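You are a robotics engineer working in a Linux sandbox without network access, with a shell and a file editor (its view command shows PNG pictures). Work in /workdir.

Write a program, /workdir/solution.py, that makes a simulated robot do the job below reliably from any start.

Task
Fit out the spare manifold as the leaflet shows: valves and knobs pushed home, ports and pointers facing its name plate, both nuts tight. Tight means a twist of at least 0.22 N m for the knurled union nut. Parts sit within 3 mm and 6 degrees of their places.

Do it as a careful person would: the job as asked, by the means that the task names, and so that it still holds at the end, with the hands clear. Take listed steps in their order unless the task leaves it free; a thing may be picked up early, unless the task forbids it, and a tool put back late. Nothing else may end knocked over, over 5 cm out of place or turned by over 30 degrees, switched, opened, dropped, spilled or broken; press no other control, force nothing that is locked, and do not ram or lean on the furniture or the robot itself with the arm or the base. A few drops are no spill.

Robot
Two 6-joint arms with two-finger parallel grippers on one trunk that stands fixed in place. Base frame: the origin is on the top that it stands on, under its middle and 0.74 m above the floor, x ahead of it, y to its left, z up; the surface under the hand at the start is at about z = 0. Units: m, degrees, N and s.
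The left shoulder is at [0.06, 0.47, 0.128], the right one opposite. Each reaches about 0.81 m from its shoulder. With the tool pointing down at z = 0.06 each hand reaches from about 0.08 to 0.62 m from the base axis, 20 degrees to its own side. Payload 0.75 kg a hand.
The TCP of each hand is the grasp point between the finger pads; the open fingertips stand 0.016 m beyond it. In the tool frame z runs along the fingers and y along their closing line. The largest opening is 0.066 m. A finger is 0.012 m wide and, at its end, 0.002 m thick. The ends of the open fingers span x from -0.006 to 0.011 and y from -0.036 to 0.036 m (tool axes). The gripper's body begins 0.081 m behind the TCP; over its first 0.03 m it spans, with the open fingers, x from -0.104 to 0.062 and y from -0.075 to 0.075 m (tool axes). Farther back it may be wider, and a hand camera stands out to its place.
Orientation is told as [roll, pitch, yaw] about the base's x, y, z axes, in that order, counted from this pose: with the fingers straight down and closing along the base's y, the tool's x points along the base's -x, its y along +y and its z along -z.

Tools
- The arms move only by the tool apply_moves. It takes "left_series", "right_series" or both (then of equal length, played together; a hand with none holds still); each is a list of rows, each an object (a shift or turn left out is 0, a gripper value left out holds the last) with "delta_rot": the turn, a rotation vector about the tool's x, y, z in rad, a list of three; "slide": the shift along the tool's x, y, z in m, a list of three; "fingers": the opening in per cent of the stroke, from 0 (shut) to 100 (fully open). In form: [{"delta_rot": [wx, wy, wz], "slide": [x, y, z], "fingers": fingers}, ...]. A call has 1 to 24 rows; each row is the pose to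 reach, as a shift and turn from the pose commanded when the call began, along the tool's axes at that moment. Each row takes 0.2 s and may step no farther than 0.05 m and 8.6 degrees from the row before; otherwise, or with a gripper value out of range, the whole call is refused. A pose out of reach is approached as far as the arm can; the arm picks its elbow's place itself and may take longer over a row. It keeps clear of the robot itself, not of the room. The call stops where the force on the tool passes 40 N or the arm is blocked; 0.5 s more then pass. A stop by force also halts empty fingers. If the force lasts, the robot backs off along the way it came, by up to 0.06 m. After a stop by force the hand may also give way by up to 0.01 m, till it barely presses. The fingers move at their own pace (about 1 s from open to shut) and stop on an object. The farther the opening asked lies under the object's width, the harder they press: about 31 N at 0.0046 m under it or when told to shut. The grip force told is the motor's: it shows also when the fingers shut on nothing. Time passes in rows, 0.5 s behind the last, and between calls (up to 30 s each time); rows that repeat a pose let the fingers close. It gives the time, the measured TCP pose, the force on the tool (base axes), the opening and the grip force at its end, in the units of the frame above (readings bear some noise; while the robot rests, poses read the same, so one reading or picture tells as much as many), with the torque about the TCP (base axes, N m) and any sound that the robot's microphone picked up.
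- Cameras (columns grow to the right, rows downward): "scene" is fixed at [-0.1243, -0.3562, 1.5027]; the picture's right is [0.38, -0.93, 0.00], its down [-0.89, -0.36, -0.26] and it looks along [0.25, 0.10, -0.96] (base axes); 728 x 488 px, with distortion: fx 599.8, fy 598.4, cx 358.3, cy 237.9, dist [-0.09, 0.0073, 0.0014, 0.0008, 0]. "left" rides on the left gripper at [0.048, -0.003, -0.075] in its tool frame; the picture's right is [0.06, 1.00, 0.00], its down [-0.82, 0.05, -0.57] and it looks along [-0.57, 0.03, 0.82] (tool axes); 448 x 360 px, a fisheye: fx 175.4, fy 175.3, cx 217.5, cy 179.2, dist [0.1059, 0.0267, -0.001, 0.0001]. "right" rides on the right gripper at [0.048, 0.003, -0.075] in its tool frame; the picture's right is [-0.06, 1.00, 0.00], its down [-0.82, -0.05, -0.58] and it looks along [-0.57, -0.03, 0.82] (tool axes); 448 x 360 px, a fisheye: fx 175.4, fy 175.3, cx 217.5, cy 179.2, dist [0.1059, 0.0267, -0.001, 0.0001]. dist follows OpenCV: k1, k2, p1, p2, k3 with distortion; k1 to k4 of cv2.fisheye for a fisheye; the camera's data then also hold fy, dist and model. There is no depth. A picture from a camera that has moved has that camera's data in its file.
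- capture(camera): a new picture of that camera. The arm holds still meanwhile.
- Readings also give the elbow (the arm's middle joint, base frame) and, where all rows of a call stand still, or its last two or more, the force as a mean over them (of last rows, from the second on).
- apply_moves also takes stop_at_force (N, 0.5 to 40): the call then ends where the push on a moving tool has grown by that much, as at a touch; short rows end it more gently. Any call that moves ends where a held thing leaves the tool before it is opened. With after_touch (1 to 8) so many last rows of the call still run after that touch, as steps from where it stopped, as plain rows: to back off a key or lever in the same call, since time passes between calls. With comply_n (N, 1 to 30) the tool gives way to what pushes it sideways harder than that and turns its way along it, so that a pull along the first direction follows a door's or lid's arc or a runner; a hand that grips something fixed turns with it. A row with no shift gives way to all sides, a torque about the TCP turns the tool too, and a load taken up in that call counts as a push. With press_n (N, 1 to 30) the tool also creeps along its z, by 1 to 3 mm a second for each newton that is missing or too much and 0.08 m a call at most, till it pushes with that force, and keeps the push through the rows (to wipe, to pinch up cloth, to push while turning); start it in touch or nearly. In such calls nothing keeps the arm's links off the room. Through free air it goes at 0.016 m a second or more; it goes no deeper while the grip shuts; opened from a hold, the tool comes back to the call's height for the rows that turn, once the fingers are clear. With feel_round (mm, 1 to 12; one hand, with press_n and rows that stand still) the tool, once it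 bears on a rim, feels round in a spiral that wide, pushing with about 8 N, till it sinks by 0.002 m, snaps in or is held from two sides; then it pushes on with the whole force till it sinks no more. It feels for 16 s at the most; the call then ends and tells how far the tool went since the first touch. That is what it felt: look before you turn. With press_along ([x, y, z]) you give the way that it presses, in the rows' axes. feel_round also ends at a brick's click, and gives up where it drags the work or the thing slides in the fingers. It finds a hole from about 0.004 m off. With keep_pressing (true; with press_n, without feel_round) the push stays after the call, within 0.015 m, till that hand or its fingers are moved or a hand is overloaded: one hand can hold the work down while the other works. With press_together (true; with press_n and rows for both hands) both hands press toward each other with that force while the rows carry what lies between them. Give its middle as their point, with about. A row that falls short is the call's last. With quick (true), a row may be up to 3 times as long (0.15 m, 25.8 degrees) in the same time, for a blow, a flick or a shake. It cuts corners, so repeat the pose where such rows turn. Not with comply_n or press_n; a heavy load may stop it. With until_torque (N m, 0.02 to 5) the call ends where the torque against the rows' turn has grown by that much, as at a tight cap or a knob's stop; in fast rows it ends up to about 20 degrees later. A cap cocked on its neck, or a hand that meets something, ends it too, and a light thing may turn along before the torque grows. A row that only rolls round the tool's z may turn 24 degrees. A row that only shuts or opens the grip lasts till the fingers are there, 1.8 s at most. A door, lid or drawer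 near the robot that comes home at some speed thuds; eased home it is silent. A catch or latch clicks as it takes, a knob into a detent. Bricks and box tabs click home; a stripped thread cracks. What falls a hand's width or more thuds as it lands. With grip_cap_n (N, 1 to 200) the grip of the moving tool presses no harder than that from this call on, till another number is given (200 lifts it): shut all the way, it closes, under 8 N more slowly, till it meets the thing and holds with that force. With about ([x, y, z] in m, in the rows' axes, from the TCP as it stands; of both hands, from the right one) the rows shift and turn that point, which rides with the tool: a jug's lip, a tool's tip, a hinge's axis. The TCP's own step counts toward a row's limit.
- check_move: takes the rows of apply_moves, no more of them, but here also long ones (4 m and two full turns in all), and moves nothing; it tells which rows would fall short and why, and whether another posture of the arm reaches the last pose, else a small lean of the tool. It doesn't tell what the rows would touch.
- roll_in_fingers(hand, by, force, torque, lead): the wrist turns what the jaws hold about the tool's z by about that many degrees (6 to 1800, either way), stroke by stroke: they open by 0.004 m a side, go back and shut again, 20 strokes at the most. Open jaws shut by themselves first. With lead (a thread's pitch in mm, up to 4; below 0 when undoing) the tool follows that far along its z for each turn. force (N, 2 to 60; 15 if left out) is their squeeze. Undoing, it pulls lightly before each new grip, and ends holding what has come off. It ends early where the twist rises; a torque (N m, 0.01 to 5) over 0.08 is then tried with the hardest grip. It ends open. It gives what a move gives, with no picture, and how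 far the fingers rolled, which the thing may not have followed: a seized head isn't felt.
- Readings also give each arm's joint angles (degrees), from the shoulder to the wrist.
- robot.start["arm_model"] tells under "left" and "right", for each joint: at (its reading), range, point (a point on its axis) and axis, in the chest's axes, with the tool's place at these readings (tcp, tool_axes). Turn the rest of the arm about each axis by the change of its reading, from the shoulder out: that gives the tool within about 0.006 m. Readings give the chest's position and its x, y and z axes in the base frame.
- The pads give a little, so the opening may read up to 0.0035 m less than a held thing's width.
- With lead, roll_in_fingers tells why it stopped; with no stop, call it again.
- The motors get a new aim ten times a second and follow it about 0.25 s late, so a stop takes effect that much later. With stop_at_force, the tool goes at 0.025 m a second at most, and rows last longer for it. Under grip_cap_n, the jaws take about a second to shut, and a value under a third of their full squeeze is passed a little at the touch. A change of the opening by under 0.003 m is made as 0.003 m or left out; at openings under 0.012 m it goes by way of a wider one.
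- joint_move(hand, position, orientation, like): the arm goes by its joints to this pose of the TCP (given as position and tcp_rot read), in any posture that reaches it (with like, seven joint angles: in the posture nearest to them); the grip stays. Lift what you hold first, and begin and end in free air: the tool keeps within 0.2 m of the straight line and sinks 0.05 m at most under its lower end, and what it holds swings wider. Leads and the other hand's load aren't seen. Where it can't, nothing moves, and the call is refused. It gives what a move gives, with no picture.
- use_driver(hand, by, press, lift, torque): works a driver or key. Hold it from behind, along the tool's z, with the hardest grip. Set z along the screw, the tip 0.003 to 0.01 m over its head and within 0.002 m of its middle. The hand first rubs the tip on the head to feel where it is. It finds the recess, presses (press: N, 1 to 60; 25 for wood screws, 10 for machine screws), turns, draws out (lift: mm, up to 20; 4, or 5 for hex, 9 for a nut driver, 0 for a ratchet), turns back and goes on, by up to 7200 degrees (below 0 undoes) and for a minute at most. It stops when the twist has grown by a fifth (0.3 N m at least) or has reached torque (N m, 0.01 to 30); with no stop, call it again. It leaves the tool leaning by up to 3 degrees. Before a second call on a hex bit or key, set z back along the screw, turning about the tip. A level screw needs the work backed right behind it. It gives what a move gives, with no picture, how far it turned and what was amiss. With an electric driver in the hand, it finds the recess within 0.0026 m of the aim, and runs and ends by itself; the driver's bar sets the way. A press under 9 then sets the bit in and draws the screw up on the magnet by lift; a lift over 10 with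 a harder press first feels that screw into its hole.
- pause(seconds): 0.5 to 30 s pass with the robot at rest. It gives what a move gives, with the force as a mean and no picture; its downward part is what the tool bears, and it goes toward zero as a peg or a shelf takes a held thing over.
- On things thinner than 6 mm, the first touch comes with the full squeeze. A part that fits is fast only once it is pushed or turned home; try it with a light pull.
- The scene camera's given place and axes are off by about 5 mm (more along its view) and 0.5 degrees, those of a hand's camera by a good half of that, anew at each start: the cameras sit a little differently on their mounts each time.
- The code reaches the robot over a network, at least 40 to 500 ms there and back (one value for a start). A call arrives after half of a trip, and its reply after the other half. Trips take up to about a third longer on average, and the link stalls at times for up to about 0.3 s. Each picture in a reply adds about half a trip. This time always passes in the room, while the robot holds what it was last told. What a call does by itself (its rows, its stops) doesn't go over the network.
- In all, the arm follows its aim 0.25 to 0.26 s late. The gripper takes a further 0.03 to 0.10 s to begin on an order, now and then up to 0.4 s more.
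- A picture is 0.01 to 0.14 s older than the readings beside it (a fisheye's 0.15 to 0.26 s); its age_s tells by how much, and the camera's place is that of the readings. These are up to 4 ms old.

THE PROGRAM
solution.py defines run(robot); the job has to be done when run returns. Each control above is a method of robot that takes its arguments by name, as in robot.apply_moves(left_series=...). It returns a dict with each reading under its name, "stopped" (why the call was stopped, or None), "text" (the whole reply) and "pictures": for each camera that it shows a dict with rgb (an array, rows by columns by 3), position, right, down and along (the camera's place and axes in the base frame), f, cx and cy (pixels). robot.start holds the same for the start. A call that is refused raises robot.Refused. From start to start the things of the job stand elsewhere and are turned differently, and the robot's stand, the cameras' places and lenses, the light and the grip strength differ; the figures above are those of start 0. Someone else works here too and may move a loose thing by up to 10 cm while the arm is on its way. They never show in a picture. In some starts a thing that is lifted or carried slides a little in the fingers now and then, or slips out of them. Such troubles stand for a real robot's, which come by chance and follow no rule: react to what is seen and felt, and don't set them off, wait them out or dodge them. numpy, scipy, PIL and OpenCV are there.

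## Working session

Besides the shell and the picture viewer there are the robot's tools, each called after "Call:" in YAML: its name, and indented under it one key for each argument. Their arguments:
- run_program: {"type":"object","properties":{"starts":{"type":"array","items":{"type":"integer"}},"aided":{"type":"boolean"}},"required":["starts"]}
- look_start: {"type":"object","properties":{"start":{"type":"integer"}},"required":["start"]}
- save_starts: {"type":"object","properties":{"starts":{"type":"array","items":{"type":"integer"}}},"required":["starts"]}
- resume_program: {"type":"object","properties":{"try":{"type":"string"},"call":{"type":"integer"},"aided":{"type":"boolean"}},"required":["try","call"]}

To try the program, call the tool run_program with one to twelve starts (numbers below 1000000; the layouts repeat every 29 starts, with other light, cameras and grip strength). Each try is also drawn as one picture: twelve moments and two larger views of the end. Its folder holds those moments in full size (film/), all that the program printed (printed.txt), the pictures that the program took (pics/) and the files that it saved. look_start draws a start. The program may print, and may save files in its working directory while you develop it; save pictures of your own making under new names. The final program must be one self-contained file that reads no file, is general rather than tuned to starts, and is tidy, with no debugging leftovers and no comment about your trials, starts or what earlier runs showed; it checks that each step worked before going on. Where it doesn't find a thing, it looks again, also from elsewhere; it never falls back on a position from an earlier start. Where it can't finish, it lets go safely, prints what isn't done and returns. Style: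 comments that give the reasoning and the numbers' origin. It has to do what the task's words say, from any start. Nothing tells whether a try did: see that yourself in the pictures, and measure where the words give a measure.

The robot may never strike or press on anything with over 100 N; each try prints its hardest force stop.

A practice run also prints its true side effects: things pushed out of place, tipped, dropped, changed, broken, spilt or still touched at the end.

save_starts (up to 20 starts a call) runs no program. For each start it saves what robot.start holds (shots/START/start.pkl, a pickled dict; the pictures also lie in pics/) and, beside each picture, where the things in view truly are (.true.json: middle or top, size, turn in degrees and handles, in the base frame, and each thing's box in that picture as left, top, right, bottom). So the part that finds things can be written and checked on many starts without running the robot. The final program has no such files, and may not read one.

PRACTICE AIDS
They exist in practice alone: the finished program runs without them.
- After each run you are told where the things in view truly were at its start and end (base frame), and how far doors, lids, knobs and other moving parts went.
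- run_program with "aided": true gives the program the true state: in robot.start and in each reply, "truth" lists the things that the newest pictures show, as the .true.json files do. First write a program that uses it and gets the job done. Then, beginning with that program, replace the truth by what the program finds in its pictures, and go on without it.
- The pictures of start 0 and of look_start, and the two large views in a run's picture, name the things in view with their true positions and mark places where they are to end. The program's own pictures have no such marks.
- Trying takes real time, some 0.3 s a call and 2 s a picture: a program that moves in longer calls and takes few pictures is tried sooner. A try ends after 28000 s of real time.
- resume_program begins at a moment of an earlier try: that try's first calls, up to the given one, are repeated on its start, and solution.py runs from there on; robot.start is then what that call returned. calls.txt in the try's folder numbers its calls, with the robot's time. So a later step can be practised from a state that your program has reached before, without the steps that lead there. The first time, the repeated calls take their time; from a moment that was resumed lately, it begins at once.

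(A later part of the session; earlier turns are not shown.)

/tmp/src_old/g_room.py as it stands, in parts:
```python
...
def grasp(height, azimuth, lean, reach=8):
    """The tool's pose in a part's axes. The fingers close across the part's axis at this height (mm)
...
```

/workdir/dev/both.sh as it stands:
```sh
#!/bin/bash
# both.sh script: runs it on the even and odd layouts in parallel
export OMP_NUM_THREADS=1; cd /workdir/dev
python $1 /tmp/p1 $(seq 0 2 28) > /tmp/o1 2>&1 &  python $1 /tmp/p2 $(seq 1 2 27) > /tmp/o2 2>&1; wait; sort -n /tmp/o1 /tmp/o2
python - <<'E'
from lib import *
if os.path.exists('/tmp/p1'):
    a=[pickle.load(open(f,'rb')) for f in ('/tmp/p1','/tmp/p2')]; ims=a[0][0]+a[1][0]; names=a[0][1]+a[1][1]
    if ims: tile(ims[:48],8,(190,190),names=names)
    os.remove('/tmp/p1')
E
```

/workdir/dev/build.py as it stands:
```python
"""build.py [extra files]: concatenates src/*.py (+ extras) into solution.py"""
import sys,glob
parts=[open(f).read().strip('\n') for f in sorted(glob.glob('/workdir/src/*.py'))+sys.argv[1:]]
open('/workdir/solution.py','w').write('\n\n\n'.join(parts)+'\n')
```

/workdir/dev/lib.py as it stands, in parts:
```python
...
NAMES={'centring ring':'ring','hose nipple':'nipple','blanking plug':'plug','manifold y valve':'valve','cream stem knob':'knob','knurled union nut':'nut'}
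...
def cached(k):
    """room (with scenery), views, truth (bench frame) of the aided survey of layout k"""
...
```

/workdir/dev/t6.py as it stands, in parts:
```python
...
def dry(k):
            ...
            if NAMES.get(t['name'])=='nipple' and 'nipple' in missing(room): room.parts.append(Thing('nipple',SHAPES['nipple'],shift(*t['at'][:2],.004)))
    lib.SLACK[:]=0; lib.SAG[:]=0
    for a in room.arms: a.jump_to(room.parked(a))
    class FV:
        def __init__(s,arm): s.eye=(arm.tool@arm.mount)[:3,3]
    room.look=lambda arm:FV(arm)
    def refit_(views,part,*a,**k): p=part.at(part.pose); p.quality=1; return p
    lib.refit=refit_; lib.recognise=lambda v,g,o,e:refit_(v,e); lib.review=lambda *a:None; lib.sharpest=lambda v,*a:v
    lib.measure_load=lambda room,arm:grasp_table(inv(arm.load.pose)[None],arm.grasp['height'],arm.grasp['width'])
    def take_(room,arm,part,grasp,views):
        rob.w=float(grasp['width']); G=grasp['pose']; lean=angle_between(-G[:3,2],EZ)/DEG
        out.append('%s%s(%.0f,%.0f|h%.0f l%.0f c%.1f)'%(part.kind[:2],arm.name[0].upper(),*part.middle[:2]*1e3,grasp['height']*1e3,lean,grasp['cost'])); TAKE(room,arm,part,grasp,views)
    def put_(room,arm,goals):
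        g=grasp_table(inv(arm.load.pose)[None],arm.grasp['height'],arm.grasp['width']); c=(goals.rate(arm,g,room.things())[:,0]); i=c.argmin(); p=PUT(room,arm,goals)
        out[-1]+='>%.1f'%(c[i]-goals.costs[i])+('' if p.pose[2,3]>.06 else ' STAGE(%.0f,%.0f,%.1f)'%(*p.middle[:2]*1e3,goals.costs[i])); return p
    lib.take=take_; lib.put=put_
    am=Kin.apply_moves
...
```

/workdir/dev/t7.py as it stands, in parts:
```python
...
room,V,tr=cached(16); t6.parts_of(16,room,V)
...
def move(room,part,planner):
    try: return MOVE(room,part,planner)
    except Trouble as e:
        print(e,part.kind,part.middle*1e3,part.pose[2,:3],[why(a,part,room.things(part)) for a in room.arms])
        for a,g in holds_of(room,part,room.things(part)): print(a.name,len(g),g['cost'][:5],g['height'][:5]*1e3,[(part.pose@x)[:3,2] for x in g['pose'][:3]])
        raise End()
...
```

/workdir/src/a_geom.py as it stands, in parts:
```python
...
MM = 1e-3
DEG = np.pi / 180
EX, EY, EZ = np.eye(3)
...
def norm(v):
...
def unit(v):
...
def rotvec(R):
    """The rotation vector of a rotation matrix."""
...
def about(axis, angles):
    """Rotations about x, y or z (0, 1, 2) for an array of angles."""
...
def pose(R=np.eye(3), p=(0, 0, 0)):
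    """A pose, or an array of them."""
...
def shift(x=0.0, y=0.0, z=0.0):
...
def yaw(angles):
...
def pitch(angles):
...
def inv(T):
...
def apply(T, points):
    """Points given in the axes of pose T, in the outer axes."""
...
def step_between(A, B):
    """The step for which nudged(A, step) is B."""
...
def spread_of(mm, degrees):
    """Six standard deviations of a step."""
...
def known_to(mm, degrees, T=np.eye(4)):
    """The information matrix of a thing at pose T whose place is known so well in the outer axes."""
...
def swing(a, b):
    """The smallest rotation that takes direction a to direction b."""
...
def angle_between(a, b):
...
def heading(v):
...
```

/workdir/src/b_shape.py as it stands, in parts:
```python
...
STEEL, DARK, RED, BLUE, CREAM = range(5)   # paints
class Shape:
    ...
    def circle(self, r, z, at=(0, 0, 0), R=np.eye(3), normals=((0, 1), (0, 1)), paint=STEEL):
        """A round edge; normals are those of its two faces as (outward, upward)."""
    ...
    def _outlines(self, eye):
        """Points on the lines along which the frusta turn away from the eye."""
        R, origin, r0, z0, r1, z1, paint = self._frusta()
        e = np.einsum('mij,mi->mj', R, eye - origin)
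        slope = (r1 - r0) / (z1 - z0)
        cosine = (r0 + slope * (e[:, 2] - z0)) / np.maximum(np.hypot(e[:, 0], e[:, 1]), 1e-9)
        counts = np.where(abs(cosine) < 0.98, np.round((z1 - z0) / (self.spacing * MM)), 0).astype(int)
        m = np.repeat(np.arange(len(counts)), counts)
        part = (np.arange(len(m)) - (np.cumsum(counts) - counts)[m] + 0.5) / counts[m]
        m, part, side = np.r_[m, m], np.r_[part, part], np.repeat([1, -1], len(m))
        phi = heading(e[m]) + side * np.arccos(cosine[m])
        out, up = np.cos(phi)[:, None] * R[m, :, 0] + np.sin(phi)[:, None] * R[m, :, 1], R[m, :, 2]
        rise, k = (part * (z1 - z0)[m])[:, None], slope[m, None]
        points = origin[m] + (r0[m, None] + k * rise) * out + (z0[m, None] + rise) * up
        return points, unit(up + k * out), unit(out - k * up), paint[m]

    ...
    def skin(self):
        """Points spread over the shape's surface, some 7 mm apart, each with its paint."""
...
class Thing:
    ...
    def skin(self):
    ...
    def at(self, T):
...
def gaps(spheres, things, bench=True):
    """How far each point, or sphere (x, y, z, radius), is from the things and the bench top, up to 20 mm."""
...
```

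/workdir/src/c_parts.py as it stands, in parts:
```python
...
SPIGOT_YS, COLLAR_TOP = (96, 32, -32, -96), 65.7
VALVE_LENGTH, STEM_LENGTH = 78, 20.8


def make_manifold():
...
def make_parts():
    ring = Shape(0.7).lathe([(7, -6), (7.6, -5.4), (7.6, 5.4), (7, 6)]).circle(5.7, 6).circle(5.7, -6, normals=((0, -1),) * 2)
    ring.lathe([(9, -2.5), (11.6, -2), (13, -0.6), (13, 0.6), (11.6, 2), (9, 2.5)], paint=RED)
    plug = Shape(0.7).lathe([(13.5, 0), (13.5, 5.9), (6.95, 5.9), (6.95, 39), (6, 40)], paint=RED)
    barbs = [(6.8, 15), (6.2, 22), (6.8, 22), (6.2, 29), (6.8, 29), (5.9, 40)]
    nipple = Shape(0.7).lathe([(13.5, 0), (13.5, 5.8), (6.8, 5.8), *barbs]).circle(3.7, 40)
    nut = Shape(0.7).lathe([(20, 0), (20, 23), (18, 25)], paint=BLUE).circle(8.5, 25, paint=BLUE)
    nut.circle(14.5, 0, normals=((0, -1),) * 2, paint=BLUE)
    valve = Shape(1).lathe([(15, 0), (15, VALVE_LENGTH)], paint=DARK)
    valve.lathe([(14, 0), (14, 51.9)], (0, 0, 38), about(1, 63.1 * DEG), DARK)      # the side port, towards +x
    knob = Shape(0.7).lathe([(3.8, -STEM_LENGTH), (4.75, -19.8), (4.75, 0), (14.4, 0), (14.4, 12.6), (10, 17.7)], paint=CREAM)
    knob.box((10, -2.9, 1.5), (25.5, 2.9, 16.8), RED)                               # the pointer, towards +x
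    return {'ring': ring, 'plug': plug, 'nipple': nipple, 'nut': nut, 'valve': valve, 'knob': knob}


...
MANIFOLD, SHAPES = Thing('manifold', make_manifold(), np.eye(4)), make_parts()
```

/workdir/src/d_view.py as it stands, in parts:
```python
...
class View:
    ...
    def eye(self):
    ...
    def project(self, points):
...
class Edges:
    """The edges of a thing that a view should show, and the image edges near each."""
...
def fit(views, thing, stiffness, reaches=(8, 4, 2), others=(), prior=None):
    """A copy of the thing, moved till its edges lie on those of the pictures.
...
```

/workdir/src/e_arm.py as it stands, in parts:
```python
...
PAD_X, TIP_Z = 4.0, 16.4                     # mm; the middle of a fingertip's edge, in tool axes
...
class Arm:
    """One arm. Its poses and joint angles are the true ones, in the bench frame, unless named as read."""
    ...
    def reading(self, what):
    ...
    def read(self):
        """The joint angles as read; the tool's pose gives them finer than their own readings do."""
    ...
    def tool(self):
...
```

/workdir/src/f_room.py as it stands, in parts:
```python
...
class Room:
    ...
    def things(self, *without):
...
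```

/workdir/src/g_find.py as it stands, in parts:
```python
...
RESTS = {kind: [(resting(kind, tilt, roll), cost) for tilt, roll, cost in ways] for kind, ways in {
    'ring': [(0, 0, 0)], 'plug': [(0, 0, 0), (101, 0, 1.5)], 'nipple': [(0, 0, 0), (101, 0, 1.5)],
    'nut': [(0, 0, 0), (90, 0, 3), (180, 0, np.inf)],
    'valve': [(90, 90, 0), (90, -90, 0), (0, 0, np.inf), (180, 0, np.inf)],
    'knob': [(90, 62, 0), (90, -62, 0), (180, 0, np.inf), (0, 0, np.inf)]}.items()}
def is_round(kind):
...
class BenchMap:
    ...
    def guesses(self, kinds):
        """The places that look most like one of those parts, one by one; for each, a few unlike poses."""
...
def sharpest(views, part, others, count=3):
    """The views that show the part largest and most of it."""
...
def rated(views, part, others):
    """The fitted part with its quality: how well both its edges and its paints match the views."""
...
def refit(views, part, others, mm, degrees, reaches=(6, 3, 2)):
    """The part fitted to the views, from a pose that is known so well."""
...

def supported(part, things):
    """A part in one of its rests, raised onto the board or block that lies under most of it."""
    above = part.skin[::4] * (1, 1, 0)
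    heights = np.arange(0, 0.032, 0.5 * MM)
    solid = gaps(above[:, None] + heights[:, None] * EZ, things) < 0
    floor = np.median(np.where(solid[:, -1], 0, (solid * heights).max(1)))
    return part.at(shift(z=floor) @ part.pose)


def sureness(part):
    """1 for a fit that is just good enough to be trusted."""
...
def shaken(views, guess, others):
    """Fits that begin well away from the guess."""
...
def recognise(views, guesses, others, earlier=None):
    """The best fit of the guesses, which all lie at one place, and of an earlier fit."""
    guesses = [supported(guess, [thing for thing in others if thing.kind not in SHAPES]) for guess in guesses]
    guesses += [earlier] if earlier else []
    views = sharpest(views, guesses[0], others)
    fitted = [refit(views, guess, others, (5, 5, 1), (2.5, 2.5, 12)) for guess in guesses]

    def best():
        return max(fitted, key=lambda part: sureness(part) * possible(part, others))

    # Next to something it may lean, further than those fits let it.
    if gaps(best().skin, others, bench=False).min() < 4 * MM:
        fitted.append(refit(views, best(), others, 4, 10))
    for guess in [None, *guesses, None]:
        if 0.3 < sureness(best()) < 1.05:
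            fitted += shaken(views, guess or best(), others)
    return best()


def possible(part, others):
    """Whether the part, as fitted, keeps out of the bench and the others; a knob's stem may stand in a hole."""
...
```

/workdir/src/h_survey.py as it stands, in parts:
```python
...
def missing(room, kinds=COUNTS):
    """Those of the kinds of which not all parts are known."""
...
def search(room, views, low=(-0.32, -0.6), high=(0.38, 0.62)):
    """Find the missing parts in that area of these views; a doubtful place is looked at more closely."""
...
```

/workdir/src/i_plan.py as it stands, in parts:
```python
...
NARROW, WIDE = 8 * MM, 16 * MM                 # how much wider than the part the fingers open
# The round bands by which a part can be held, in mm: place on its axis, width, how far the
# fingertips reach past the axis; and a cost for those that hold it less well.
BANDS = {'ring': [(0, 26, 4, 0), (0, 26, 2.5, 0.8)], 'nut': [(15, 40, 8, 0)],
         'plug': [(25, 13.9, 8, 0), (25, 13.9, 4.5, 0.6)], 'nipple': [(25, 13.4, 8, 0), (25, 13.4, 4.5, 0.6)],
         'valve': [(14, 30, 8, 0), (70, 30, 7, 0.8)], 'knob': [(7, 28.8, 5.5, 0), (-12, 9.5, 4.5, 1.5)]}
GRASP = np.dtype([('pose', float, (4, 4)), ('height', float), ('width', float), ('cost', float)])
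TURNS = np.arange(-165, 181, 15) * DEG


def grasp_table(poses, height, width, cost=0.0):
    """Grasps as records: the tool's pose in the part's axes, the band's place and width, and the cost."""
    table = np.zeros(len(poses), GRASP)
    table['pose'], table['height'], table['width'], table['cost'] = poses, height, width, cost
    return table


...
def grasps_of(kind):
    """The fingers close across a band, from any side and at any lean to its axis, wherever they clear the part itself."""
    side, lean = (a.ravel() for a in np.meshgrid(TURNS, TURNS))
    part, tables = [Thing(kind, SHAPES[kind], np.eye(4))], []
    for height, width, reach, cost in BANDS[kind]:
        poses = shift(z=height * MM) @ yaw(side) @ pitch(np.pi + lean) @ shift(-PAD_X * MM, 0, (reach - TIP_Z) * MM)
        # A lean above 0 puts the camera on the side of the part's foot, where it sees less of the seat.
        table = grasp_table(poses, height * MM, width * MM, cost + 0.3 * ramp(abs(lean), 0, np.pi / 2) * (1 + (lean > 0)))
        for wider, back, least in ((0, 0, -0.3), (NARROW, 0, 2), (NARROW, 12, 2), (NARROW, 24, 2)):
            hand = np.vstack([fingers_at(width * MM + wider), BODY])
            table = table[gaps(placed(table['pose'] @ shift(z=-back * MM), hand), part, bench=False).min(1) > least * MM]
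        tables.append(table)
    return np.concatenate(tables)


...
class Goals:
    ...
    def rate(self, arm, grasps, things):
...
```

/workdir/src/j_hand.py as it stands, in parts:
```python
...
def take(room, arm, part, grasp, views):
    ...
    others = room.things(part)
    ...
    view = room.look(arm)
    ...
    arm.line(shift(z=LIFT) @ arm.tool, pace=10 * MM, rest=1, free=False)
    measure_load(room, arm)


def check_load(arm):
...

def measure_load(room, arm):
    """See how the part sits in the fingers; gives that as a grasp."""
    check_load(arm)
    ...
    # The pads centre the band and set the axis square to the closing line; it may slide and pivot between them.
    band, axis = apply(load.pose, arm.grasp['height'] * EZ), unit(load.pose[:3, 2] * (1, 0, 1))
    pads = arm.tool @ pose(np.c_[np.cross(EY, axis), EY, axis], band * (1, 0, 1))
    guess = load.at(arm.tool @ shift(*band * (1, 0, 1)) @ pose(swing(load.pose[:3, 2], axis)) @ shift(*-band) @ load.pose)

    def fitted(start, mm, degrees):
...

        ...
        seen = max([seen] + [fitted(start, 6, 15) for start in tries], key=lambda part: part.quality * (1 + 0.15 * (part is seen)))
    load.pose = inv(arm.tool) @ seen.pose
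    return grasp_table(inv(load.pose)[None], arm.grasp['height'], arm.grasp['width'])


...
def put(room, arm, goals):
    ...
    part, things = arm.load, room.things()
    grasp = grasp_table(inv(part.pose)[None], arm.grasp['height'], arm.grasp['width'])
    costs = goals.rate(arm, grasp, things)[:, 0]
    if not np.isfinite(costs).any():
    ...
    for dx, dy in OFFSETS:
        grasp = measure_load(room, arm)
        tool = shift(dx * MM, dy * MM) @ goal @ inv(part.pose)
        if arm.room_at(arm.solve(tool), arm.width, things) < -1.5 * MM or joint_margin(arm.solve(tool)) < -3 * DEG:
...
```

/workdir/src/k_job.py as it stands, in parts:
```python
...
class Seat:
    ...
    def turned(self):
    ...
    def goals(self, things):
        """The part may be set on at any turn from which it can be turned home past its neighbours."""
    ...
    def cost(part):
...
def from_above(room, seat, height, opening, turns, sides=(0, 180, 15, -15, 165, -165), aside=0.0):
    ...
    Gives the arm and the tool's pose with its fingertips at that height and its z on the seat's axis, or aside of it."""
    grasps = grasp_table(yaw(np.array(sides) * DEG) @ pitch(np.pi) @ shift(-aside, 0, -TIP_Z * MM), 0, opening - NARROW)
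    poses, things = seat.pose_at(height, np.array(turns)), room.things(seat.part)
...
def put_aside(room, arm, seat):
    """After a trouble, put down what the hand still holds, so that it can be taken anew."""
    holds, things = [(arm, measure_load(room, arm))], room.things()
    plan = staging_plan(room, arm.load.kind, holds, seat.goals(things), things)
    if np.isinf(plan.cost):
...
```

```bash
cd /workdir; export OMP_NUM_THREADS=1
python - <<'E'
def sub(p,a,b,n=1):
    s=open(p).read(); assert s.count(a)>=1,(p,a); open(p,'w').write(s.replace(a,b))
sub('src/b_shape.py','''        slope = (r1 - r0) / (z1 - z0)
        side = (np.sqrt(x * x + y * y) - r0 - slope * (np.clip(z, z0, z1) - z0)) / np.hypot(1, slope)
        ends = np.maximum(z0 - z, z - z1)
        found = [np.sqrt(np.maximum(side, 0) ** 2 + np.maximum(ends, 0) ** 2) + np.minimum(np.maximum(side, ends), 0)]
''','''        out, up, dr, dz = np.sqrt(x * x + y * y) - r0, z - z0, r1 - r0, z1 - z0
        along = np.clip((out * dr + up * dz) / (dr * dr + dz * dz), 0, 1)
        aside, past = out - along * dr, np.maximum(-up, up - dz)
        to_side, to_end = aside ** 2 + (up - along * dz) ** 2, np.maximum(out - dr * (2 * up > dz), 0) ** 2 + past ** 2
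        found = [np.sqrt(np.minimum(to_side, to_end)) * np.where((aside < 0) & (past < 0), -1, 1)]
''')
sub('src/c_parts.py','''VALVE_LENGTH, STEM_LENGTH = 78, 20.8
''','''VALVE_LENGTH, STEM_LENGTH = 78, 20.8
SIDE_PORT = shift(z=38 * MM) @ pitch(63.1 * DEG)      # a valve's, in its own axes; it slants up towards +x
''')
sub('src/c_parts.py','''(0, 0, 38), about(1, 63.1 * DEG), DARK)      # the side port, towards +x''','''SIDE_PORT[:3, 3] / MM, SIDE_PORT[:3, :3], DARK)''')
sub('src/i_plan.py','''# The round bands by which a part can be held, in mm: place on its axis, width, how far the
# fingertips reach past the axis; and a cost for those that hold it less well.
BANDS = {'ring': [(0, 26, 4, 0), (0, 26, 2.5, 0.8)], 'nut': [(15, 40, 8, 0)],
         'plug': [(25, 13.9, 8, 0), (25, 13.9, 4.5, 0.6)], 'nipple': [(25, 13.4, 8, 0), (25, 13.4, 4.5, 0.6)],
         'valve': [(14, 30, 8, 0), (70, 30, 7, 0.8)], 'knob': [(7, 28.8, 5.5, 0), (-12, 9.5, 4.5, 1.5)]}
GRASP = np.dtype([('pose', float, (4, 4)), ('height', float), ('width', float), ('cost', float)])
''','''# The round bands by which a part can be held, in mm: place along its axis (or another), width, how
# far the fingertips reach past that axis; and a cost for those that hold it less well.
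BANDS = {'ring': [(0, 26, 4, 0), (0, 26, 2.5, 0.8)], 'nut': [(15, 40, 8, 0), (17, 40, 4, 1)],
         'plug': [(25, 13.9, 8, 0), (25, 13.9, 4.5, 0.6), (33, 13.9, 4.5, 1.2)],
         'nipple': [(25, 13.4, 8, 0), (25, 13.4, 4.5, 0.6), (32, 13, 4.5, 1.2)],
         'valve': [(14, 30, 8, 0), (7, 30, 7, 0.6), (14, 30, 3.5, 1), (70, 30, 7, 0.8), (44, 28, 7, 1.5, SIDE_PORT)],
         'knob': [(7, 28.8, 5.5, 0), (7, 28.8, 3.5, 1), (-12, 9.5, 4.5, 1.5)]}
GRASP = np.dtype([('pose', float, (4, 4)), ('band', float, (4, 4)), ('width', float), ('cost', float)])
''')
sub('src/i_plan.py','''def grasp_table(poses, height, width, cost=0.0):
    """Grasps as records: the tool's pose in the part's axes, the band's place and width, and the cost."""
    table = np.zeros(len(poses), GRASP)
    table['pose'], table['height'], table['width'], table['cost'] = poses, height, width, cost''','''def grasp_table(poses, width, band=np.eye(4), cost=0.0):
    """Grasps as records: the tool's and the band's poses in the part's axes, the band's width, and the cost."""
    table = np.zeros(len(poses), GRASP)
    table['pose'], table['band'], table['width'], table['cost'] = poses, band, width, cost''')
sub('src/i_plan.py','''    for height, width, reach, cost in BANDS[kind]:
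        poses = shift(z=height * MM) @ yaw(side) @ pitch(np.pi + lean) @ shift(-PAD_X * MM, 0, (reach - TIP_Z) * MM)
        # A lean above 0 puts the camera on the side of the part's foot, where it sees less of the seat.
        table = grasp_table(poses, height * MM, width * MM, cost''','''    for height, width, reach, cost, *axis in BANDS[kind]:
        band = (axis[0] if axis else np.eye(4)) @ shift(z=height * MM)
        poses = band @ yaw(side) @ pitch(np.pi + lean) @ shift(-PAD_X * MM, 0, (reach - TIP_Z) * MM)
        # A lean above 0 puts the camera on the side of the part's foot, where it sees less of the seat.
        table = grasp_table(poses, width * MM, band, cost''')
sub('src/i_plan.py',"[:80]]","[:150]]")
sub('src/j_hand.py','''    band, axis = apply(load.pose, arm.grasp['height'] * EZ), unit(load.pose[:3, 2] * (1, 0, 1))
    pads = arm.tool @ pose(np.c_[np.cross(EY, axis), EY, axis], band * (1, 0, 1))
    guess = load.at(arm.tool @ shift(*band * (1, 0, 1)) @ pose(swing(load.pose[:3, 2], axis)) @ shift(*-band) @ load.pose)
''','''    band = load.pose @ arm.grasp['band']
    middle, axis = band[:3, 3] * (1, 0, 1), unit(band[:3, 2] * (1, 0, 1))
    pads = arm.tool @ pose(np.c_[np.cross(EY, axis), EY, axis], middle)
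    guess = load.at(arm.tool @ pose(swing(band[:3, 2], axis) @ band[:3, :3], middle) @ inv(arm.grasp['band']))
''')
sub('src/j_hand.py','''    load.pose = inv(arm.tool) @ seen.pose
    return grasp_table(inv(load.pose)[None], arm.grasp['height'], arm.grasp['width'])
''','''    load.pose = inv(arm.tool) @ seen.pose
''')
sub('src/j_hand.py','''    """See how the part sits in the fingers; gives that as a grasp."""''','''    """See how the part sits in the fingers."""''')
sub('src/j_hand.py','''def measure_load(''','''def present_grasp(arm):
    return grasp_table(inv(arm.load.pose)[None], arm.grasp['width'], arm.grasp['band'])


def measure_load(''')
sub('src/j_hand.py','''    grasp = grasp_table(inv(part.pose)[None], arm.grasp['height'], arm.grasp['width'])
    costs = goals.rate(arm, grasp, things)[:, 0]''','''    costs = goals.rate(arm, present_grasp(arm), things)[:, 0]''')
sub('src/j_hand.py',"        grasp = measure_load(room, arm)\n","        measure_load(room, arm)\n")
sub('src/k_job.py',"shift(-aside, 0, -TIP_Z * MM), 0, opening - NARROW)","shift(-aside, 0, -TIP_Z * MM), opening - NARROW)")
sub('src/k_job.py',"    holds, things = [(arm, measure_load(room, arm))], room.things()\n","    measure_load(room, arm)\n    holds, things = [(arm, present_grasp(arm))], room.things()\n")
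sub('dev/t6.py',"lambda room,arm:grasp_table(inv(arm.load.pose)[None],arm.grasp['height'],arm.grasp['width'])","lambda room,arm:None")
sub('dev/t6.py',"grasp['height']*1e3","grasp['band'][2,3]*1e3")
sub('dev/t6.py',"g=grasp_table(inv(arm.load.pose)[None],arm.grasp['height'],arm.grasp['width'])","g=present_grasp(arm)")
sub('dev/t7.py',"g['height'][:5]","g['band'][:5,2,3]")
# rests
sub('src/g_find.py','''def supported(part, things):
    """A part in one of its rests, raised onto the board or block that lies under most of it."""
    above = part.skin[::4] * (1, 1, 0)
    heights = np.arange(0, 0.032, 0.5 * MM)
    solid = gaps(above[:, None] + heights[:, None] * EZ, things) < 0
    floor = np.median(np.where(solid[:, -1], 0, (solid * heights).max(1)))
    return part.at(shift(z=floor) @ part.pose)
''','''def at_rest(part, things):
    """The part in the nearest of its rests, on the bench or on the board or block that lies under most of it."""
    up = part.pose[2, :3]
    rests = np.array([rest for rest, _ in RESTS[part.kind]])
    if is_round(part.kind):
        rests = rests @ yaw(heading(rests[:, 2]) - heading(up))
    rest = rests[np.argmax(rests[:, 2, :3] @ up)]
    rested = part.at(pose(part.pose[:3, :3] @ swing(rest[2, :3], up), rest[2, 3] * EZ))
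    rested.pose[:2, 3] = (part.middle - rested.middle)[:2]
    heights = np.arange(0, 0.032, 0.5 * MM)
    solid = gaps(rested.skin[::4, None] * (1, 1, 0) + heights[:, None] * EZ, [t for t in things if t.kind not in SHAPES]) < 0
    rested.pose[2, 3] += np.median(np.where(solid[:, -1], 0, (solid * heights).max(1)))
    return rested
''')
sub('src/g_find.py','''    guesses = [supported(guess, [thing for thing in others if thing.kind not in SHAPES]) for guess in guesses]
    guesses += [earlier] if earlier else []
    views = sharpest(views, guesses[0], others)
    fitted = [refit(views, guess, others, (5, 5, 1), (2.5, 2.5, 12)) for guess in guesses]

    def best():
        return max(fitted, key=lambda part: sureness(part) * possible(part, others))

    # Next to something it may lean, further than those fits let it.
    if gaps(best().skin, others, bench=False).min() < 4 * MM:
        fitted.append(refit(views, best(), others, 4, 10))
    for guess in [None, *guesses, None]:
        if 0.3 < sureness(best()) < 1.05:
            fitted += shaken(views, guess or best(), others)
    return best()
''','''    guesses = [at_rest(guess, others) for guess in guesses + [earlier] * bool(earlier)]
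    views = sharpest(views, earlier or guesses[0], others)
    fitted = []

    def add_resting(part):
        fitted.append(refit(views, at_rest(part, others), others, (5, 5, 1), (2, 2, 12)))

    def add_leaning(part):
        """Only a part that touches something can be out of its rests; such a fit has to be clearly the better one."""
        if gaps(part.skin, others, bench=False).min() < 4 * MM:
            fitted.append(refit(views, part, others, 4, 10))
            fitted[-1].quality *= 0.95

    def best():
        return max(fitted, key=lambda part: sureness(part) * possible(part, others))

    for guess in guesses:
        add_resting(guess)
    for part in [best()] + [earlier] * bool(earlier):
        add_leaning(part)
    for guess in [None, *guesses, None]:
        if 0.3 < sureness(best()) < 1.05:
            for part in shaken(views, guess or best(), others):
                add_resting(part)
                add_leaning(part)
    return best()
''')
E
cd dev; cat t3.py; python t7.py
```

```text
from lib import *
def check(part,tr):
    c=min((t for t in tr if NAMES.get(t['name'])==part.kind),key=lambda t:norm(t['at']-part.middle))
    return c,(part.middle-c['at'])*1e3,angle_between(part.pose[:3,2],EZ)/DEG-c['tilt']
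def shot(V,part,others,n=0):
    v=sharpest(V,part,others)
    if len(v)>n: v=v[n]; ed=Edges(v,part,gap=2); u=v.project(part.middle); return overlay(v,[(ed.uv,(0,255,0))],4,(*(u-36),*(u+36)))
    return np.zeros((4,4,3),np.uint8)
if __name__=='__main__':
  ims=[];names=[]
  for k in map(int,sys.argv[2:]):
    room,V,tr=cached(k); t=time.process_time()
    line=''; got=[]
    for level in LEVELS:
      if len(room.parts)==14: break
      bench=BenchMap(V,(-.32,-.6),(.38,.62),level,room.things()); t1=time.process_time(); line+=' /'
      for kinds in (('valve',),('nut',),('knob',),('plug','ring'),('nipple',)):
        fails=0; done=lambda:sum(q.kind in kinds for q in room.parts)==sum(COUNTS[x] for x in kinds)
        if done(): continue
        for g in bench.guesses(kinds):
            part=recognise(V,g,room.things())
            c,e,dt=check(part,tr); ov=not possible(part,room.things()); take=part.quality>.8*SURE[part.kind] and not ov
            true=norm(e)<15
            if take: room.parts.append(part); bench.erase(part); got.append(c['centre'])
            else: fails+=1
            bad=true!=take or true and(norm(e)>4 or abs(dt)>8 or part.quality<SURE[part.kind])
            if bad or not take: line+=' %s%s%.0f/%.0f'%(part.kind[:2] if true else part.kind[:2].upper(),'' if take else '~' if ov else '-',part.share*100,part.colour*100)
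            if true and (norm(e)>4 or abs(dt)>8): line+='[%.0fmm %.0fd]'%(norm(e),dt)
            if bad: ims.append(shot(V,part,room.things(part))); names.append('%d %s'%(k,part.kind))
            if fails>=4 or done(): break
    for c in tr:
        if c['name'] in NAMES and c['centre'] not in got:
            line+=' MISSED '+NAMES[c['name']]; p=Thing('x',Shape().box((-1,-1,-1),(1,1,1)),shift(*c['at'])); ims.append(shot(V,p,room.fixed)); names.append('%d missed %s'%(k,NAMES[c['name']]))
    print(k,line,'| %.1f %.1f'%(t1-t,time.process_time()-t1),flush=True)
  pickle.dump((ims,names),open(sys.argv[1],'wb'))
[[np.int64(624), np.int64(200), np.int64(92), array([92, 92, 88, 88, 90, 88]), array([92, 92, 92, 90, 92, 92])], [np.int64(624), np.int64(116), np.int64(32), array([32, 32, 32, 32, 32, 32]), array([32, 32, 32, 32, 32, 32])]]
```

```bash
cd /workdir; df -h . /tmp | cat; du -sh runs cache shots; ls runs/017_start28 runs/017_start28/pics | head -30; head -5 runs/017_start28/calls.txt; cat dev/x9.py; cat dev/shots.py
```

```text
Filesystem      Size  Used Avail Use% Mounted on
/dev/vda        252G  3.1G   79G   4% /
/dev/vda        252G  3.1G   79G   4% /
1.1G	runs
504M	cache
117M	shots
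runs/017_start28:
calls.txt
film
film.png
log.pkl
pics
printed.txt
solution.py

runs/017_start28/pics:
000_left.json
000_left.png
000_right.json
000_right.png
000_scene.json
000_scene.png
005_scene.json
005_scene.png
007_left.json
007_left.png
010_left.json
010_left.png
013_left.json
013_left.png
017_left.json
017_left.png
019_left.json
019_left.png
023_left.json
023_left.png
1 1.8 s joint_move
2 4.4 s joint_move
3 5.6 s pause
4 5.8 s capture
5 10.7 s apply_moves
def run(robot):
    room = Room(Logged(robot)); views = survey(room); room.park(room.working); room.link.call('pause', seconds=.5); room.link.picture('scene')
    print(len(views), [len(a.sightings) for a in room.arms], 't', room.link.readings['t'], usage())
import sys; sys.path.insert(0,'/workdir/dev')
from mont import *
fs=sorted(glob.glob(f'/workdir/runs/{sys.argv[1]}*/s[0-9][0-9].png')); cols=int(sys.argv[2]) if len(sys.argv)>2 else 4
if len(sys.argv)>3: fs=[fs[int(i)] for i in sys.argv[3].split(',')]
w=min(640,1600//cols)
mont([cv2.resize(cv2.imread(f),(w,w*600//640),interpolation=cv2.INTER_AREA) for f in fs],cols)
```

```bash
cd /workdir; cat > dev/x_dbg.py <<'E'
import pickle, time, resource, os, builtins, traceback
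np.set_printoptions(precision=1, suppress=True, linewidth=200)
_NAMES={'centring ring':'ring','hose nipple':'nipple','blanking plug':'plug','manifold y valve':'valve','cream stem knob':'knob','knurled union nut':'nut'}
class _D: n=0; t=0; f=None; truth=[]; y=None; room=None; depth=0; view=None; write=True; lines=[]
def _log(*a):
    s='%d %.0fs '%(_D.n,_D.t)+' '*_D.depth+' '.join(str(x) for x in a); _D.lines.append(s)
    if _D.f: _D.f.write(s+'\n'); _D.f.flush()
class Logged:
    def __init__(s, r):
        s.r = r; s.start = r.start; s.Refused = r.Refused; s.f = open('log.pkl', 'wb') if _D.write else None; s.dump(('start', {}, r.start))
    def dump(s,x):
        if s.f: pickle.dump(x, s.f); s.f.flush()
        r=x[2]; _D.t=r.get('t',_D.t); T=r.get('truth')
        if T:
            _D.truth=T if isinstance(T,list) else T.get('things',[])
            for t in _D.truth:
                if _D.y is None and t['name']=='new cartridge': _D.y=t['centre'][1]-.42
                if _D.y is None and t['name']=='red clamp bar': _D.y=t['centre'][1]-.57
        if r.get('stopped'): _log('STOPPED',r['stopped'])
        if r.get('heard'): _log('HEARD',r['heard'])
    def __getattr__(s, n):
        def f(**k):
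            r = getattr(s.r, n)(**k); _D.n += 1; s.dump((n, k, r)); return r
        return f
def _true(p):
    c=[t for t in _D.truth if _NAMES.get(t['name'])==p.kind]
    if not c or _D.y is None: return ''
    t=min(c,key=lambda t:norm(np.array(t['centre'])-(.28,_D.y,0)-p.middle)); e=(p.middle-np.array(t['centre'])+(.28,_D.y,0))*1e3
    return 'err%s tt%.0f ty%.0f'%(e,t.get('tilt',0),t.get('yaw',0))
def _p(p): return '%s%s tilt%.0f hd%.0f'%(p.kind,p.middle*1e3,angle_between(p.pose[:3,2],EZ)/DEG,heading(p.pose[:3,0])/DEG)+(' s%.2f(e%.2f)'%(sureness(p),p.share) if hasattr(p,'quality') and hasattr(p,'share') else '')+' '+_true(p)
def _shot(name,view,p):
    if not _D.write or not hasattr(view,'rgb'): return
    os.makedirs('v',exist_ok=True); u=view.project(p.skin); c=(u.min(0)+u.max(0))/2; h=max(30,np.ptp(u,axis=0).max()*.75); s=240/(2*h)
    M=np.array([[s,0,120-s*c[0]],[0,s,120-s*c[1]]]); im=cv2.warpAffine((255*(view.rgb[...,::-1]/255.)**.7).astype(np.uint8),M,(240,240),flags=cv2.INTER_CUBIC)
    for x in Edges(view,p,gap=3/s*2).uv: cv2.circle(im,tuple(int(v*16) for v in M@np.r_[x,1]),14,(0,255,0),-1,cv2.LINE_AA,4)
    cv2.imwrite('v/%04d_%s.png'%(_D.n,name),im)
def _wrap(name,before=None,after=None,indent=0):
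    f=globals()[name]
    def g(*a,**k):
        if before: before(*a,**k)
        _D.depth+=indent
        try: r=f(*a,**k)
        finally: _D.depth-=indent
        if after: after(r,*a,**k)
        return r
    globals()[name]=g
def _keep(r,views,part,*a,**k): _D.last=(views,r)
_wrap('rated',after=_keep)
def _rec(r,views,g,others,*a):
    if _D.t>_D.t0:
        _log('recognise',_p(r)); v=sharpest(views,r,others)
        if v: _shot('rec',v[0],r)
_D.t0=1e9
_wrap('recognise',after=_rec)
def _found(r,room,*a):
    _D.t0=_D.t; _log('search done; missing',missing(room),'cpu %.0f'%time.process_time())
    if not a[1:]:
        for p in room.parts: _log('  ',_p(p))
_wrap('search',after=_found)
_wrap('lose',lambda room,p:_log('LOSE',_p(p)))
_wrap('bring',lambda room,seat,l:_log('== bring',seat.name),indent=1)
_wrap('fasten',lambda room,seat:_log('== fasten',seat.name,'turned %.1f'%(seat.turned()/DEG),seat.pushed),indent=1)
_wrap('put_aside',lambda *a:_log('== put aside'),indent=1)
_wrap('search_again',lambda *a:_log('== search again'),indent=1)
def _take(room,arm,part,g,views):
    G=inv(g['band'])@g['pose']; _log('take',arm.name,_p(part),'band',g['band'][:3,3]*1e3,'lean %.0f cost %.1f'%(angle_between(-G[:3,2],EZ)/DEG,g['cost']),'toolz',(part.pose@g['pose'])[:3,2])
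_wrap('take',_take,indent=1)
def _close(arm,tool,back):
    if back>.03: _log('last look',_p(_D.last[1])); _shot('take',_D.last[0][0],_D.last[1])
_wrap('close_in',_close,lambda r,arm,tool,back:_log('closed in',step_between(tool,arm.tool)/spread_of(1,1),'q',arm.q/DEG))
_ML=measure_load
def measure_load(room,arm):
    before=arm.load.pose; L=room.look; got=[]
    room.look=lambda a:got.append(L(a)) or got[-1]
    try: _ML(room,arm)
    finally: del room.look
    p=arm.load.at(arm.tool@arm.load.pose); p=rated(got,fit(got,p,known_to(.01,.01),(2,),room.things()),room.things()); b=inv(arm.grasp['pose']); _shot('held',got[0],p)
    d=lambda A:np.r_[(arm.load.pose@arm.grasp['band']-A@arm.grasp['band'])[:3,3]*1e3,rotvec(arm.load.pose[:3,:3]@A[:3,:3].T)/DEG]
    _log('held w%.1f'%(arm.width*1e3),'vs plan',d(b),'vs last',d(before),_p(p))
_wrap('put',lambda room,arm,goals:_log('put',len(goals.poses)),lambda r,*a:_log('put at',_p(r.at(r.pose))[:48]),indent=1)
_wrap('sink',lambda arm,tool,e:_log('sink from',(arm.tool-tool)[:3,3]*1e3,'q',arm.q/DEG),lambda r,arm,tool,e:_log('sunk',r,(arm.tool-tool)[:3,3]*1e3,'F',arm.reading('contact_force'),'w%.1f'%(arm.width*1e3)))
_EX=examine
def examine(room,seat,height):
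    try: z=_EX(room,seat,height)
    finally:
        V,p=_D.last
        _log('examine',seat.name,'z%.1f'%(p.pose[2,3]*1e3),'xy',(p.pose[:2,3]-(0,seat.y))*1e3,_p(p),len(V))
        for i,v in enumerate(V[:2]): _shot('exam%d'%i,v,p)
    return z
_wrap('from_above',after=lambda r,room,seat,*a,**k:_log('above',r[0].name,'q',r[0].q/DEG))
_wrap('run_down',after=lambda r,arm,tool,turn:_log('stroke',r,'Tz %.2f'%arm.reading('ft_torque')[2],step_between(tool,arm.tool)/spread_of(1,1),'w%.1f'%(arm.width*1e3)))
_wrap('tighten',after=lambda r,arm,tool:_log('tighten %.2f'%r,step_between(tool,arm.tool)/spread_of(1,1)))
_SEND=Arm.send
def _send(s,aims,width=None,**o):
    r=_SEND(s,aims,width,**o)
    if 'press_n' in o: _log('press',o['press_n'],s.tool[:3,3]*1e3,'F',s.reading('contact_force'),'w%.1f'%(s.width*1e3))
    return r
Arm.send=_send
_said=[]
def print(*a): _log('PRINT',*a); _said.append(' '.join(map(str,a)))
_run=run
def run(robot):
    if _D.write: _D.f=open('dbg.txt','w')
    try: _run(Logged(robot))
    except Exception: _log(traceback.format_exc()); builtins.print(traceback.format_exc()[-300:])
    builtins.print('%d troubles; %s; t %.0f cpu %.0f s, %d MB' % (len(_said)-1,''.join(_said[-1:])[:150],_D.t,time.process_time(), resource.getrusage(resource.RUSAGE_SELF).ru_maxrss // 1024))
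E
cat > dev/t3.py <<'E'
"""inventory on the cached surveys; refreshes the parts cache"""
import lib
from lib import *
for k in map(int,sys.argv[2:]):
    room,V,tr=cached(k); t=time.process_time(); n=[]
    lib.close_views=lambda room,p,d,c:n.append(1) or V
    search(room,V); pickle.dump([(p.kind,p.pose) for p in room.parts],open('/workdir/cache/parts%d.pkl'%k,'wb')); line=''
    for p in room.parts:
        c=min((t for t in tr if NAMES.get(t['name'])==p.kind),key=lambda t:norm(t['at']-p.middle)); e=(p.middle-c['at'])*1e3; dt=angle_between(p.pose[:3,2],EZ)/DEG-c['tilt']
        if norm(e)>3.5 or abs(dt)>6 and not(p.kind=='ring' and c['tilt']>170): line+=' %s[%.0f %.0f %.0f tilt %.0f/%.0f s%.2f]'%(p.kind,*e,dt+c['tilt'],c['tilt'],sureness(p))
    print(k,'close',len(n),missing(room) or '',line,'%.0fs'%(time.process_time()-t),flush=True)
E
python dev/build.py dev/x_dbg.py; dev/both.sh t3.py
```

```text
0 close 0   nut[2 1 -1 tilt 4/11 s1.49] ring[0 1 1 tilt 1/8 s1.44] 8s
1 close 0   7s
2 close 4 ['knob']  20s
3 close 0   7s
4 close 0   nut[0 2 -5 tilt 13/15 s1.10] 9s
5 close 0   nut[2 -0 -2 tilt 2/12 s1.40] 8s
6 close 0   10s
7 close 0   8s
8 close 0   13s
9 close 7 ['nipple']  38s
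10 close 0   8s
11 close 2   22s
12 close 0   ring[0 0 0 tilt 1/8 s1.62] 9s
13 close 1   20s
14 close 0   9s
15 close 0   8s
16 close 2   28s
17 close 0   8s
18 close 0   11s
19 close 3   knob[1 -3 -1 tilt 90/90 s1.26] ring[-0 0 -1 tilt 10/0 s1.08] ring[194 -164 -6 tilt 0/0 s1.51] 12s
20 close 0   8s
21 close 1   15s
22 close 0   13s
23 close 0   10s
24 close 0   nut[-1 1 -3 tilt 3/9 s1.23] 8s
25 close 0   10s
26 close 0   8s
27 close 4   33s
28 close 0   10s
```

Call:
run_program:
  starts: [0,2,5]
  aided: true

```text
start 0: the program ran to its end; ended at 373 s after 329 calls; force stops 0; side effects: mf ring1 is still touched; picture: runs/018_start0/film.png
truly, at the start (base frame, m): centring ring middle [0.174, 0.233, 0.006], turned -80.0 degrees; hose nipple middle [0.201, -0.023, 0.01], turned -122.0 degrees; centring ring middle [0.275, 0.083, 0.007], turned 16.0 degrees; blanking plug middle [0.085, 0.103, 0.02], turned -26.0 degrees; manifold y valve middle [0.069, -0.17, 0.015], turned 123.0 degrees; cream stem knob middle [0.124, 0.162, 0.012], turned -118.0 degrees; manifold y valve middle [0.204, -0.577, 0.015], turned -45.0 degrees; cream stem knob middle [0.389, 0.33, 0.012], turned 123.0 degrees; manifold y valve middle [0.207, -0.201, 0.018], turned 165.0 degrees; cream stem knob middle [0.507, 0.038, 0.012], turned 167.0 degrees; manifold y valve middle [0.362, -0.586, 0.015], turned -92.0 degrees; cream stem knob middle [0.172, -0.099, 0.012], turned 115.0 degrees; knurled union nut middle [0.338, -0.183, 0.016], turned 8.0 degrees; knurled union nut middle [0.44, -0.037, 0.013], turned 34.0 degrees; fittings board middle [0.335, 0.17, 0.015], turned -90.0 degrees; valve board middle [0.335, -0.435, 0.011], turned -90.0 degrees
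truly, at the end (base frame, m): centring ring middle [0.28, 0.042, 0.092], turned -43.0 degrees; hose nipple middle [0.201, -0.023, 0.01], turned -122.0 degrees; centring ring middle [0.304, 0.471, 0.276], turned 102.0 degrees; blanking plug middle [0.085, 0.103, 0.02], turned -26.0 degrees; manifold y valve middle [0.069, -0.17, 0.015], turned 123.0 degrees; cream stem knob middle [0.124, 0.162, 0.012], turned -118.0 degrees; manifold y valve middle [0.204, -0.577, 0.015], turned -45.0 degrees; cream stem knob middle [0.389, 0.33, 0.012], turned 123.0 degrees; manifold y valve middle [0.207, -0.201, 0.018], turned 165.0 degrees; cream stem knob middle [0.507, 0.038, 0.012], turned 167.0 degrees; manifold y valve middle [0.362, -0.586, 0.015], turned -92.0 degrees; cream stem knob middle [0.172, -0.099, 0.012], turned 115.0 degrees; knurled union nut middle [0.338, -0.183, 0.016], turned 8.0 degrees; knurled union nut middle [0.44, -0.037, 0.013], turned 34.0 degrees; black thumb nut middle [0.285, 0.494, 0.124], turned -90.0 degrees; black thumb nut middle [0.285, 0.406, 0.124], turned -90.0 degrees
93 troubles; Not done: left centring ring, right centring ring, hose nipple, blanking plug, left union nut, right union nut, valve 1, valve 2, valve 3, valve 4, kn; t 373 cpu 60 s, 334 MB

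start 2: the program ran to its end; ended at 386 s after 311 calls; force stops 0; side effects: mf ring0 is still touched; picture: runs/018_start2/film.png
truly, at the start (base frame, m): centring ring middle [0.155, 0.042, 0.006], turned -135.0 degrees; hose nipple middle [0.373, 0.006, 0.02], turned -116.0 degrees; centring ring middle [0.261, 0.165, 0.012], turned 131.0 degrees; blanking plug middle [0.203, -0.032, 0.02], turned 79.0 degrees; manifold y valve middle [0.37, -0.557, 0.015], turned 155.0 degrees; cream stem knob middle [0.484, 0.048, 0.012], turned -39.0 degrees; manifold y valve middle [0.253, -0.521, 0.016], turned -109.0 degrees; cream stem knob middle [0.355, -0.149, 0.015], turned 73.0 degrees; manifold y valve middle [0.451, -0.175, 0.015], turned 139.0 degrees; cream stem knob middle [0.38, -0.066, 0.012], turned -73.0 degrees; manifold y valve middle [0.433, -0.41, 0.018], turned 11.0 degrees; cream stem knob middle [0.13, -0.163, 0.013], turned -113.0 degrees; knurled union nut middle [0.4, 0.29, 0.013], turned 142.0 degrees; knurled union nut middle [0.128, -0.043, 0.013], turned 88.0 degrees; fittings board middle [0.346, 0.167, 0.015], turned -90.0 degrees; valve board middle [0.304, -0.416, 0.011], turned -88.0 degrees
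truly, at the end (base frame, m): centring ring middle [0.286, 0.47, 0.291], turned -35.0 degrees; hose nipple middle [0.373, 0.006, 0.02], turned -116.0 degrees; centring ring middle [0.28, 0.042, 0.092], turned -63.0 degrees; blanking plug middle [0.203, -0.032, 0.02], turned 79.0 degrees; manifold y valve middle [0.37, -0.557, 0.015], turned 155.0 degrees; cream stem knob middle [0.484, 0.048, 0.012], turned -39.0 degrees; manifold y valve middle [0.253, -0.521, 0.016], turned -109.0 degrees; cream stem knob middle [0.355, -0.149, 0.015], turned 73.0 degrees; manifold y valve middle [0.451, -0.175, 0.015], turned 139.0 degrees; cream stem knob middle [0.38, -0.066, 0.012], turned -73.0 degrees; manifold y valve middle [0.433, -0.41, 0.018], turned 11.0 degrees; cream stem knob middle [0.13, -0.163, 0.013], turned -113.0 degrees; knurled union nut middle [0.4, 0.29, 0.013], turned 142.0 degrees; knurled union nut middle [0.128, -0.043, 0.013], turned 88.0 degrees; black thumb nut middle [0.285, 0.494, 0.124], turned -90.0 degrees; black thumb nut middle [0.285, 0.406, 0.124], turned -90.0 degrees
93 troubles; Not done: left centring ring, right centring ring, hose nipple, blanking plug, left union nut, right union nut, valve 1, valve 2, valve 3, valve 4, kn; t 386 cpu 67 s, 321 MB

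start 5: the program ran to its end; ended at 410 s after 320 calls; force stops 0; side effects: mf ring1 is still touched; picture: runs/018_start5/film.png
truly, at the start (base frame, m): centring ring middle [0.346, 0.263, 0.006], turned 149.0 degrees; hose nipple middle [0.462, 0.29, 0.02], turned -161.0 degrees; centring ring middle [0.169, -0.012, 0.006], turned 169.0 degrees; blanking plug middle [0.42, -0.006, 0.02], turned 177.0 degrees; manifold y valve middle [0.368, -0.212, 0.015], turned -100.0 degrees; cream stem knob middle [0.178, 0.11, 0.012], turned -22.0 degrees; manifold y valve middle [0.462, -0.28, 0.015], turned 164.0 degrees; cream stem knob middle [0.349, -0.1, 0.012], turned -27.0 degrees; manifold y valve middle [0.41, -0.404, 0.019], turned 146.0 degrees; cream stem knob middle [0.485, 0.174, 0.012], turned 135.0 degrees; manifold y valve middle [0.201, -0.261, 0.016], turned 161.0 degrees; cream stem knob middle [0.229, 0.064, 0.016], turned -172.0 degrees; knurled union nut middle [0.335, -0.021, 0.016], turned 118.0 degrees; knurled union nut middle [0.169, -0.069, 0.013], turned 110.0 degrees; fittings board middle [0.335, 0.17, 0.015], turned -90.0 degrees; new cartridge middle [0.275, 0.3, 0.028], turned -90.0 degrees
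truly, at the end (base frame, m): centring ring middle [0.28, 0.042, 0.092], turned 49.0 degrees; hose nipple middle [0.462, 0.29, 0.02], turned -161.0 degrees; centring ring middle [0.291, 0.472, 0.288], turned -116.0 degrees; blanking plug middle [0.42, -0.006, 0.02], turned 177.0 degrees; manifold y valve middle [0.368, -0.212, 0.015], turned -100.0 degrees; cream stem knob middle [0.178, 0.11, 0.012], turned -22.0 degrees; manifold y valve middle [0.462, -0.28, 0.015], turned 164.0 degrees; cream stem knob middle [0.349, -0.1, 0.012], turned -27.0 degrees; manifold y valve middle [0.41, -0.404, 0.019], turned 146.0 degrees; cream stem knob middle [0.485, 0.174, 0.012], turned 135.0 degrees; manifold y valve middle [0.201, -0.261, 0.016], turned 161.0 degrees; cream stem knob middle [0.229, 0.064, 0.016], turned -172.0 degrees; knurled union nut middle [0.335, -0.021, 0.016], turned 118.0 degrees; knurled union nut middle [0.169, -0.069, 0.013], turned 110.0 degrees; black thumb nut middle [0.285, 0.494, 0.124], turned -90.0 degrees; black thumb nut middle [0.285, 0.406, 0.124], turned -90.0 degrees
93 troubles; Not done: left centring ring, right centring ring, hose nipple, blanking plug, left union nut, right union nut, valve 1, valve 2, valve 3, valve 4, kn; t 410 cpu 58 s, 331 MB
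```

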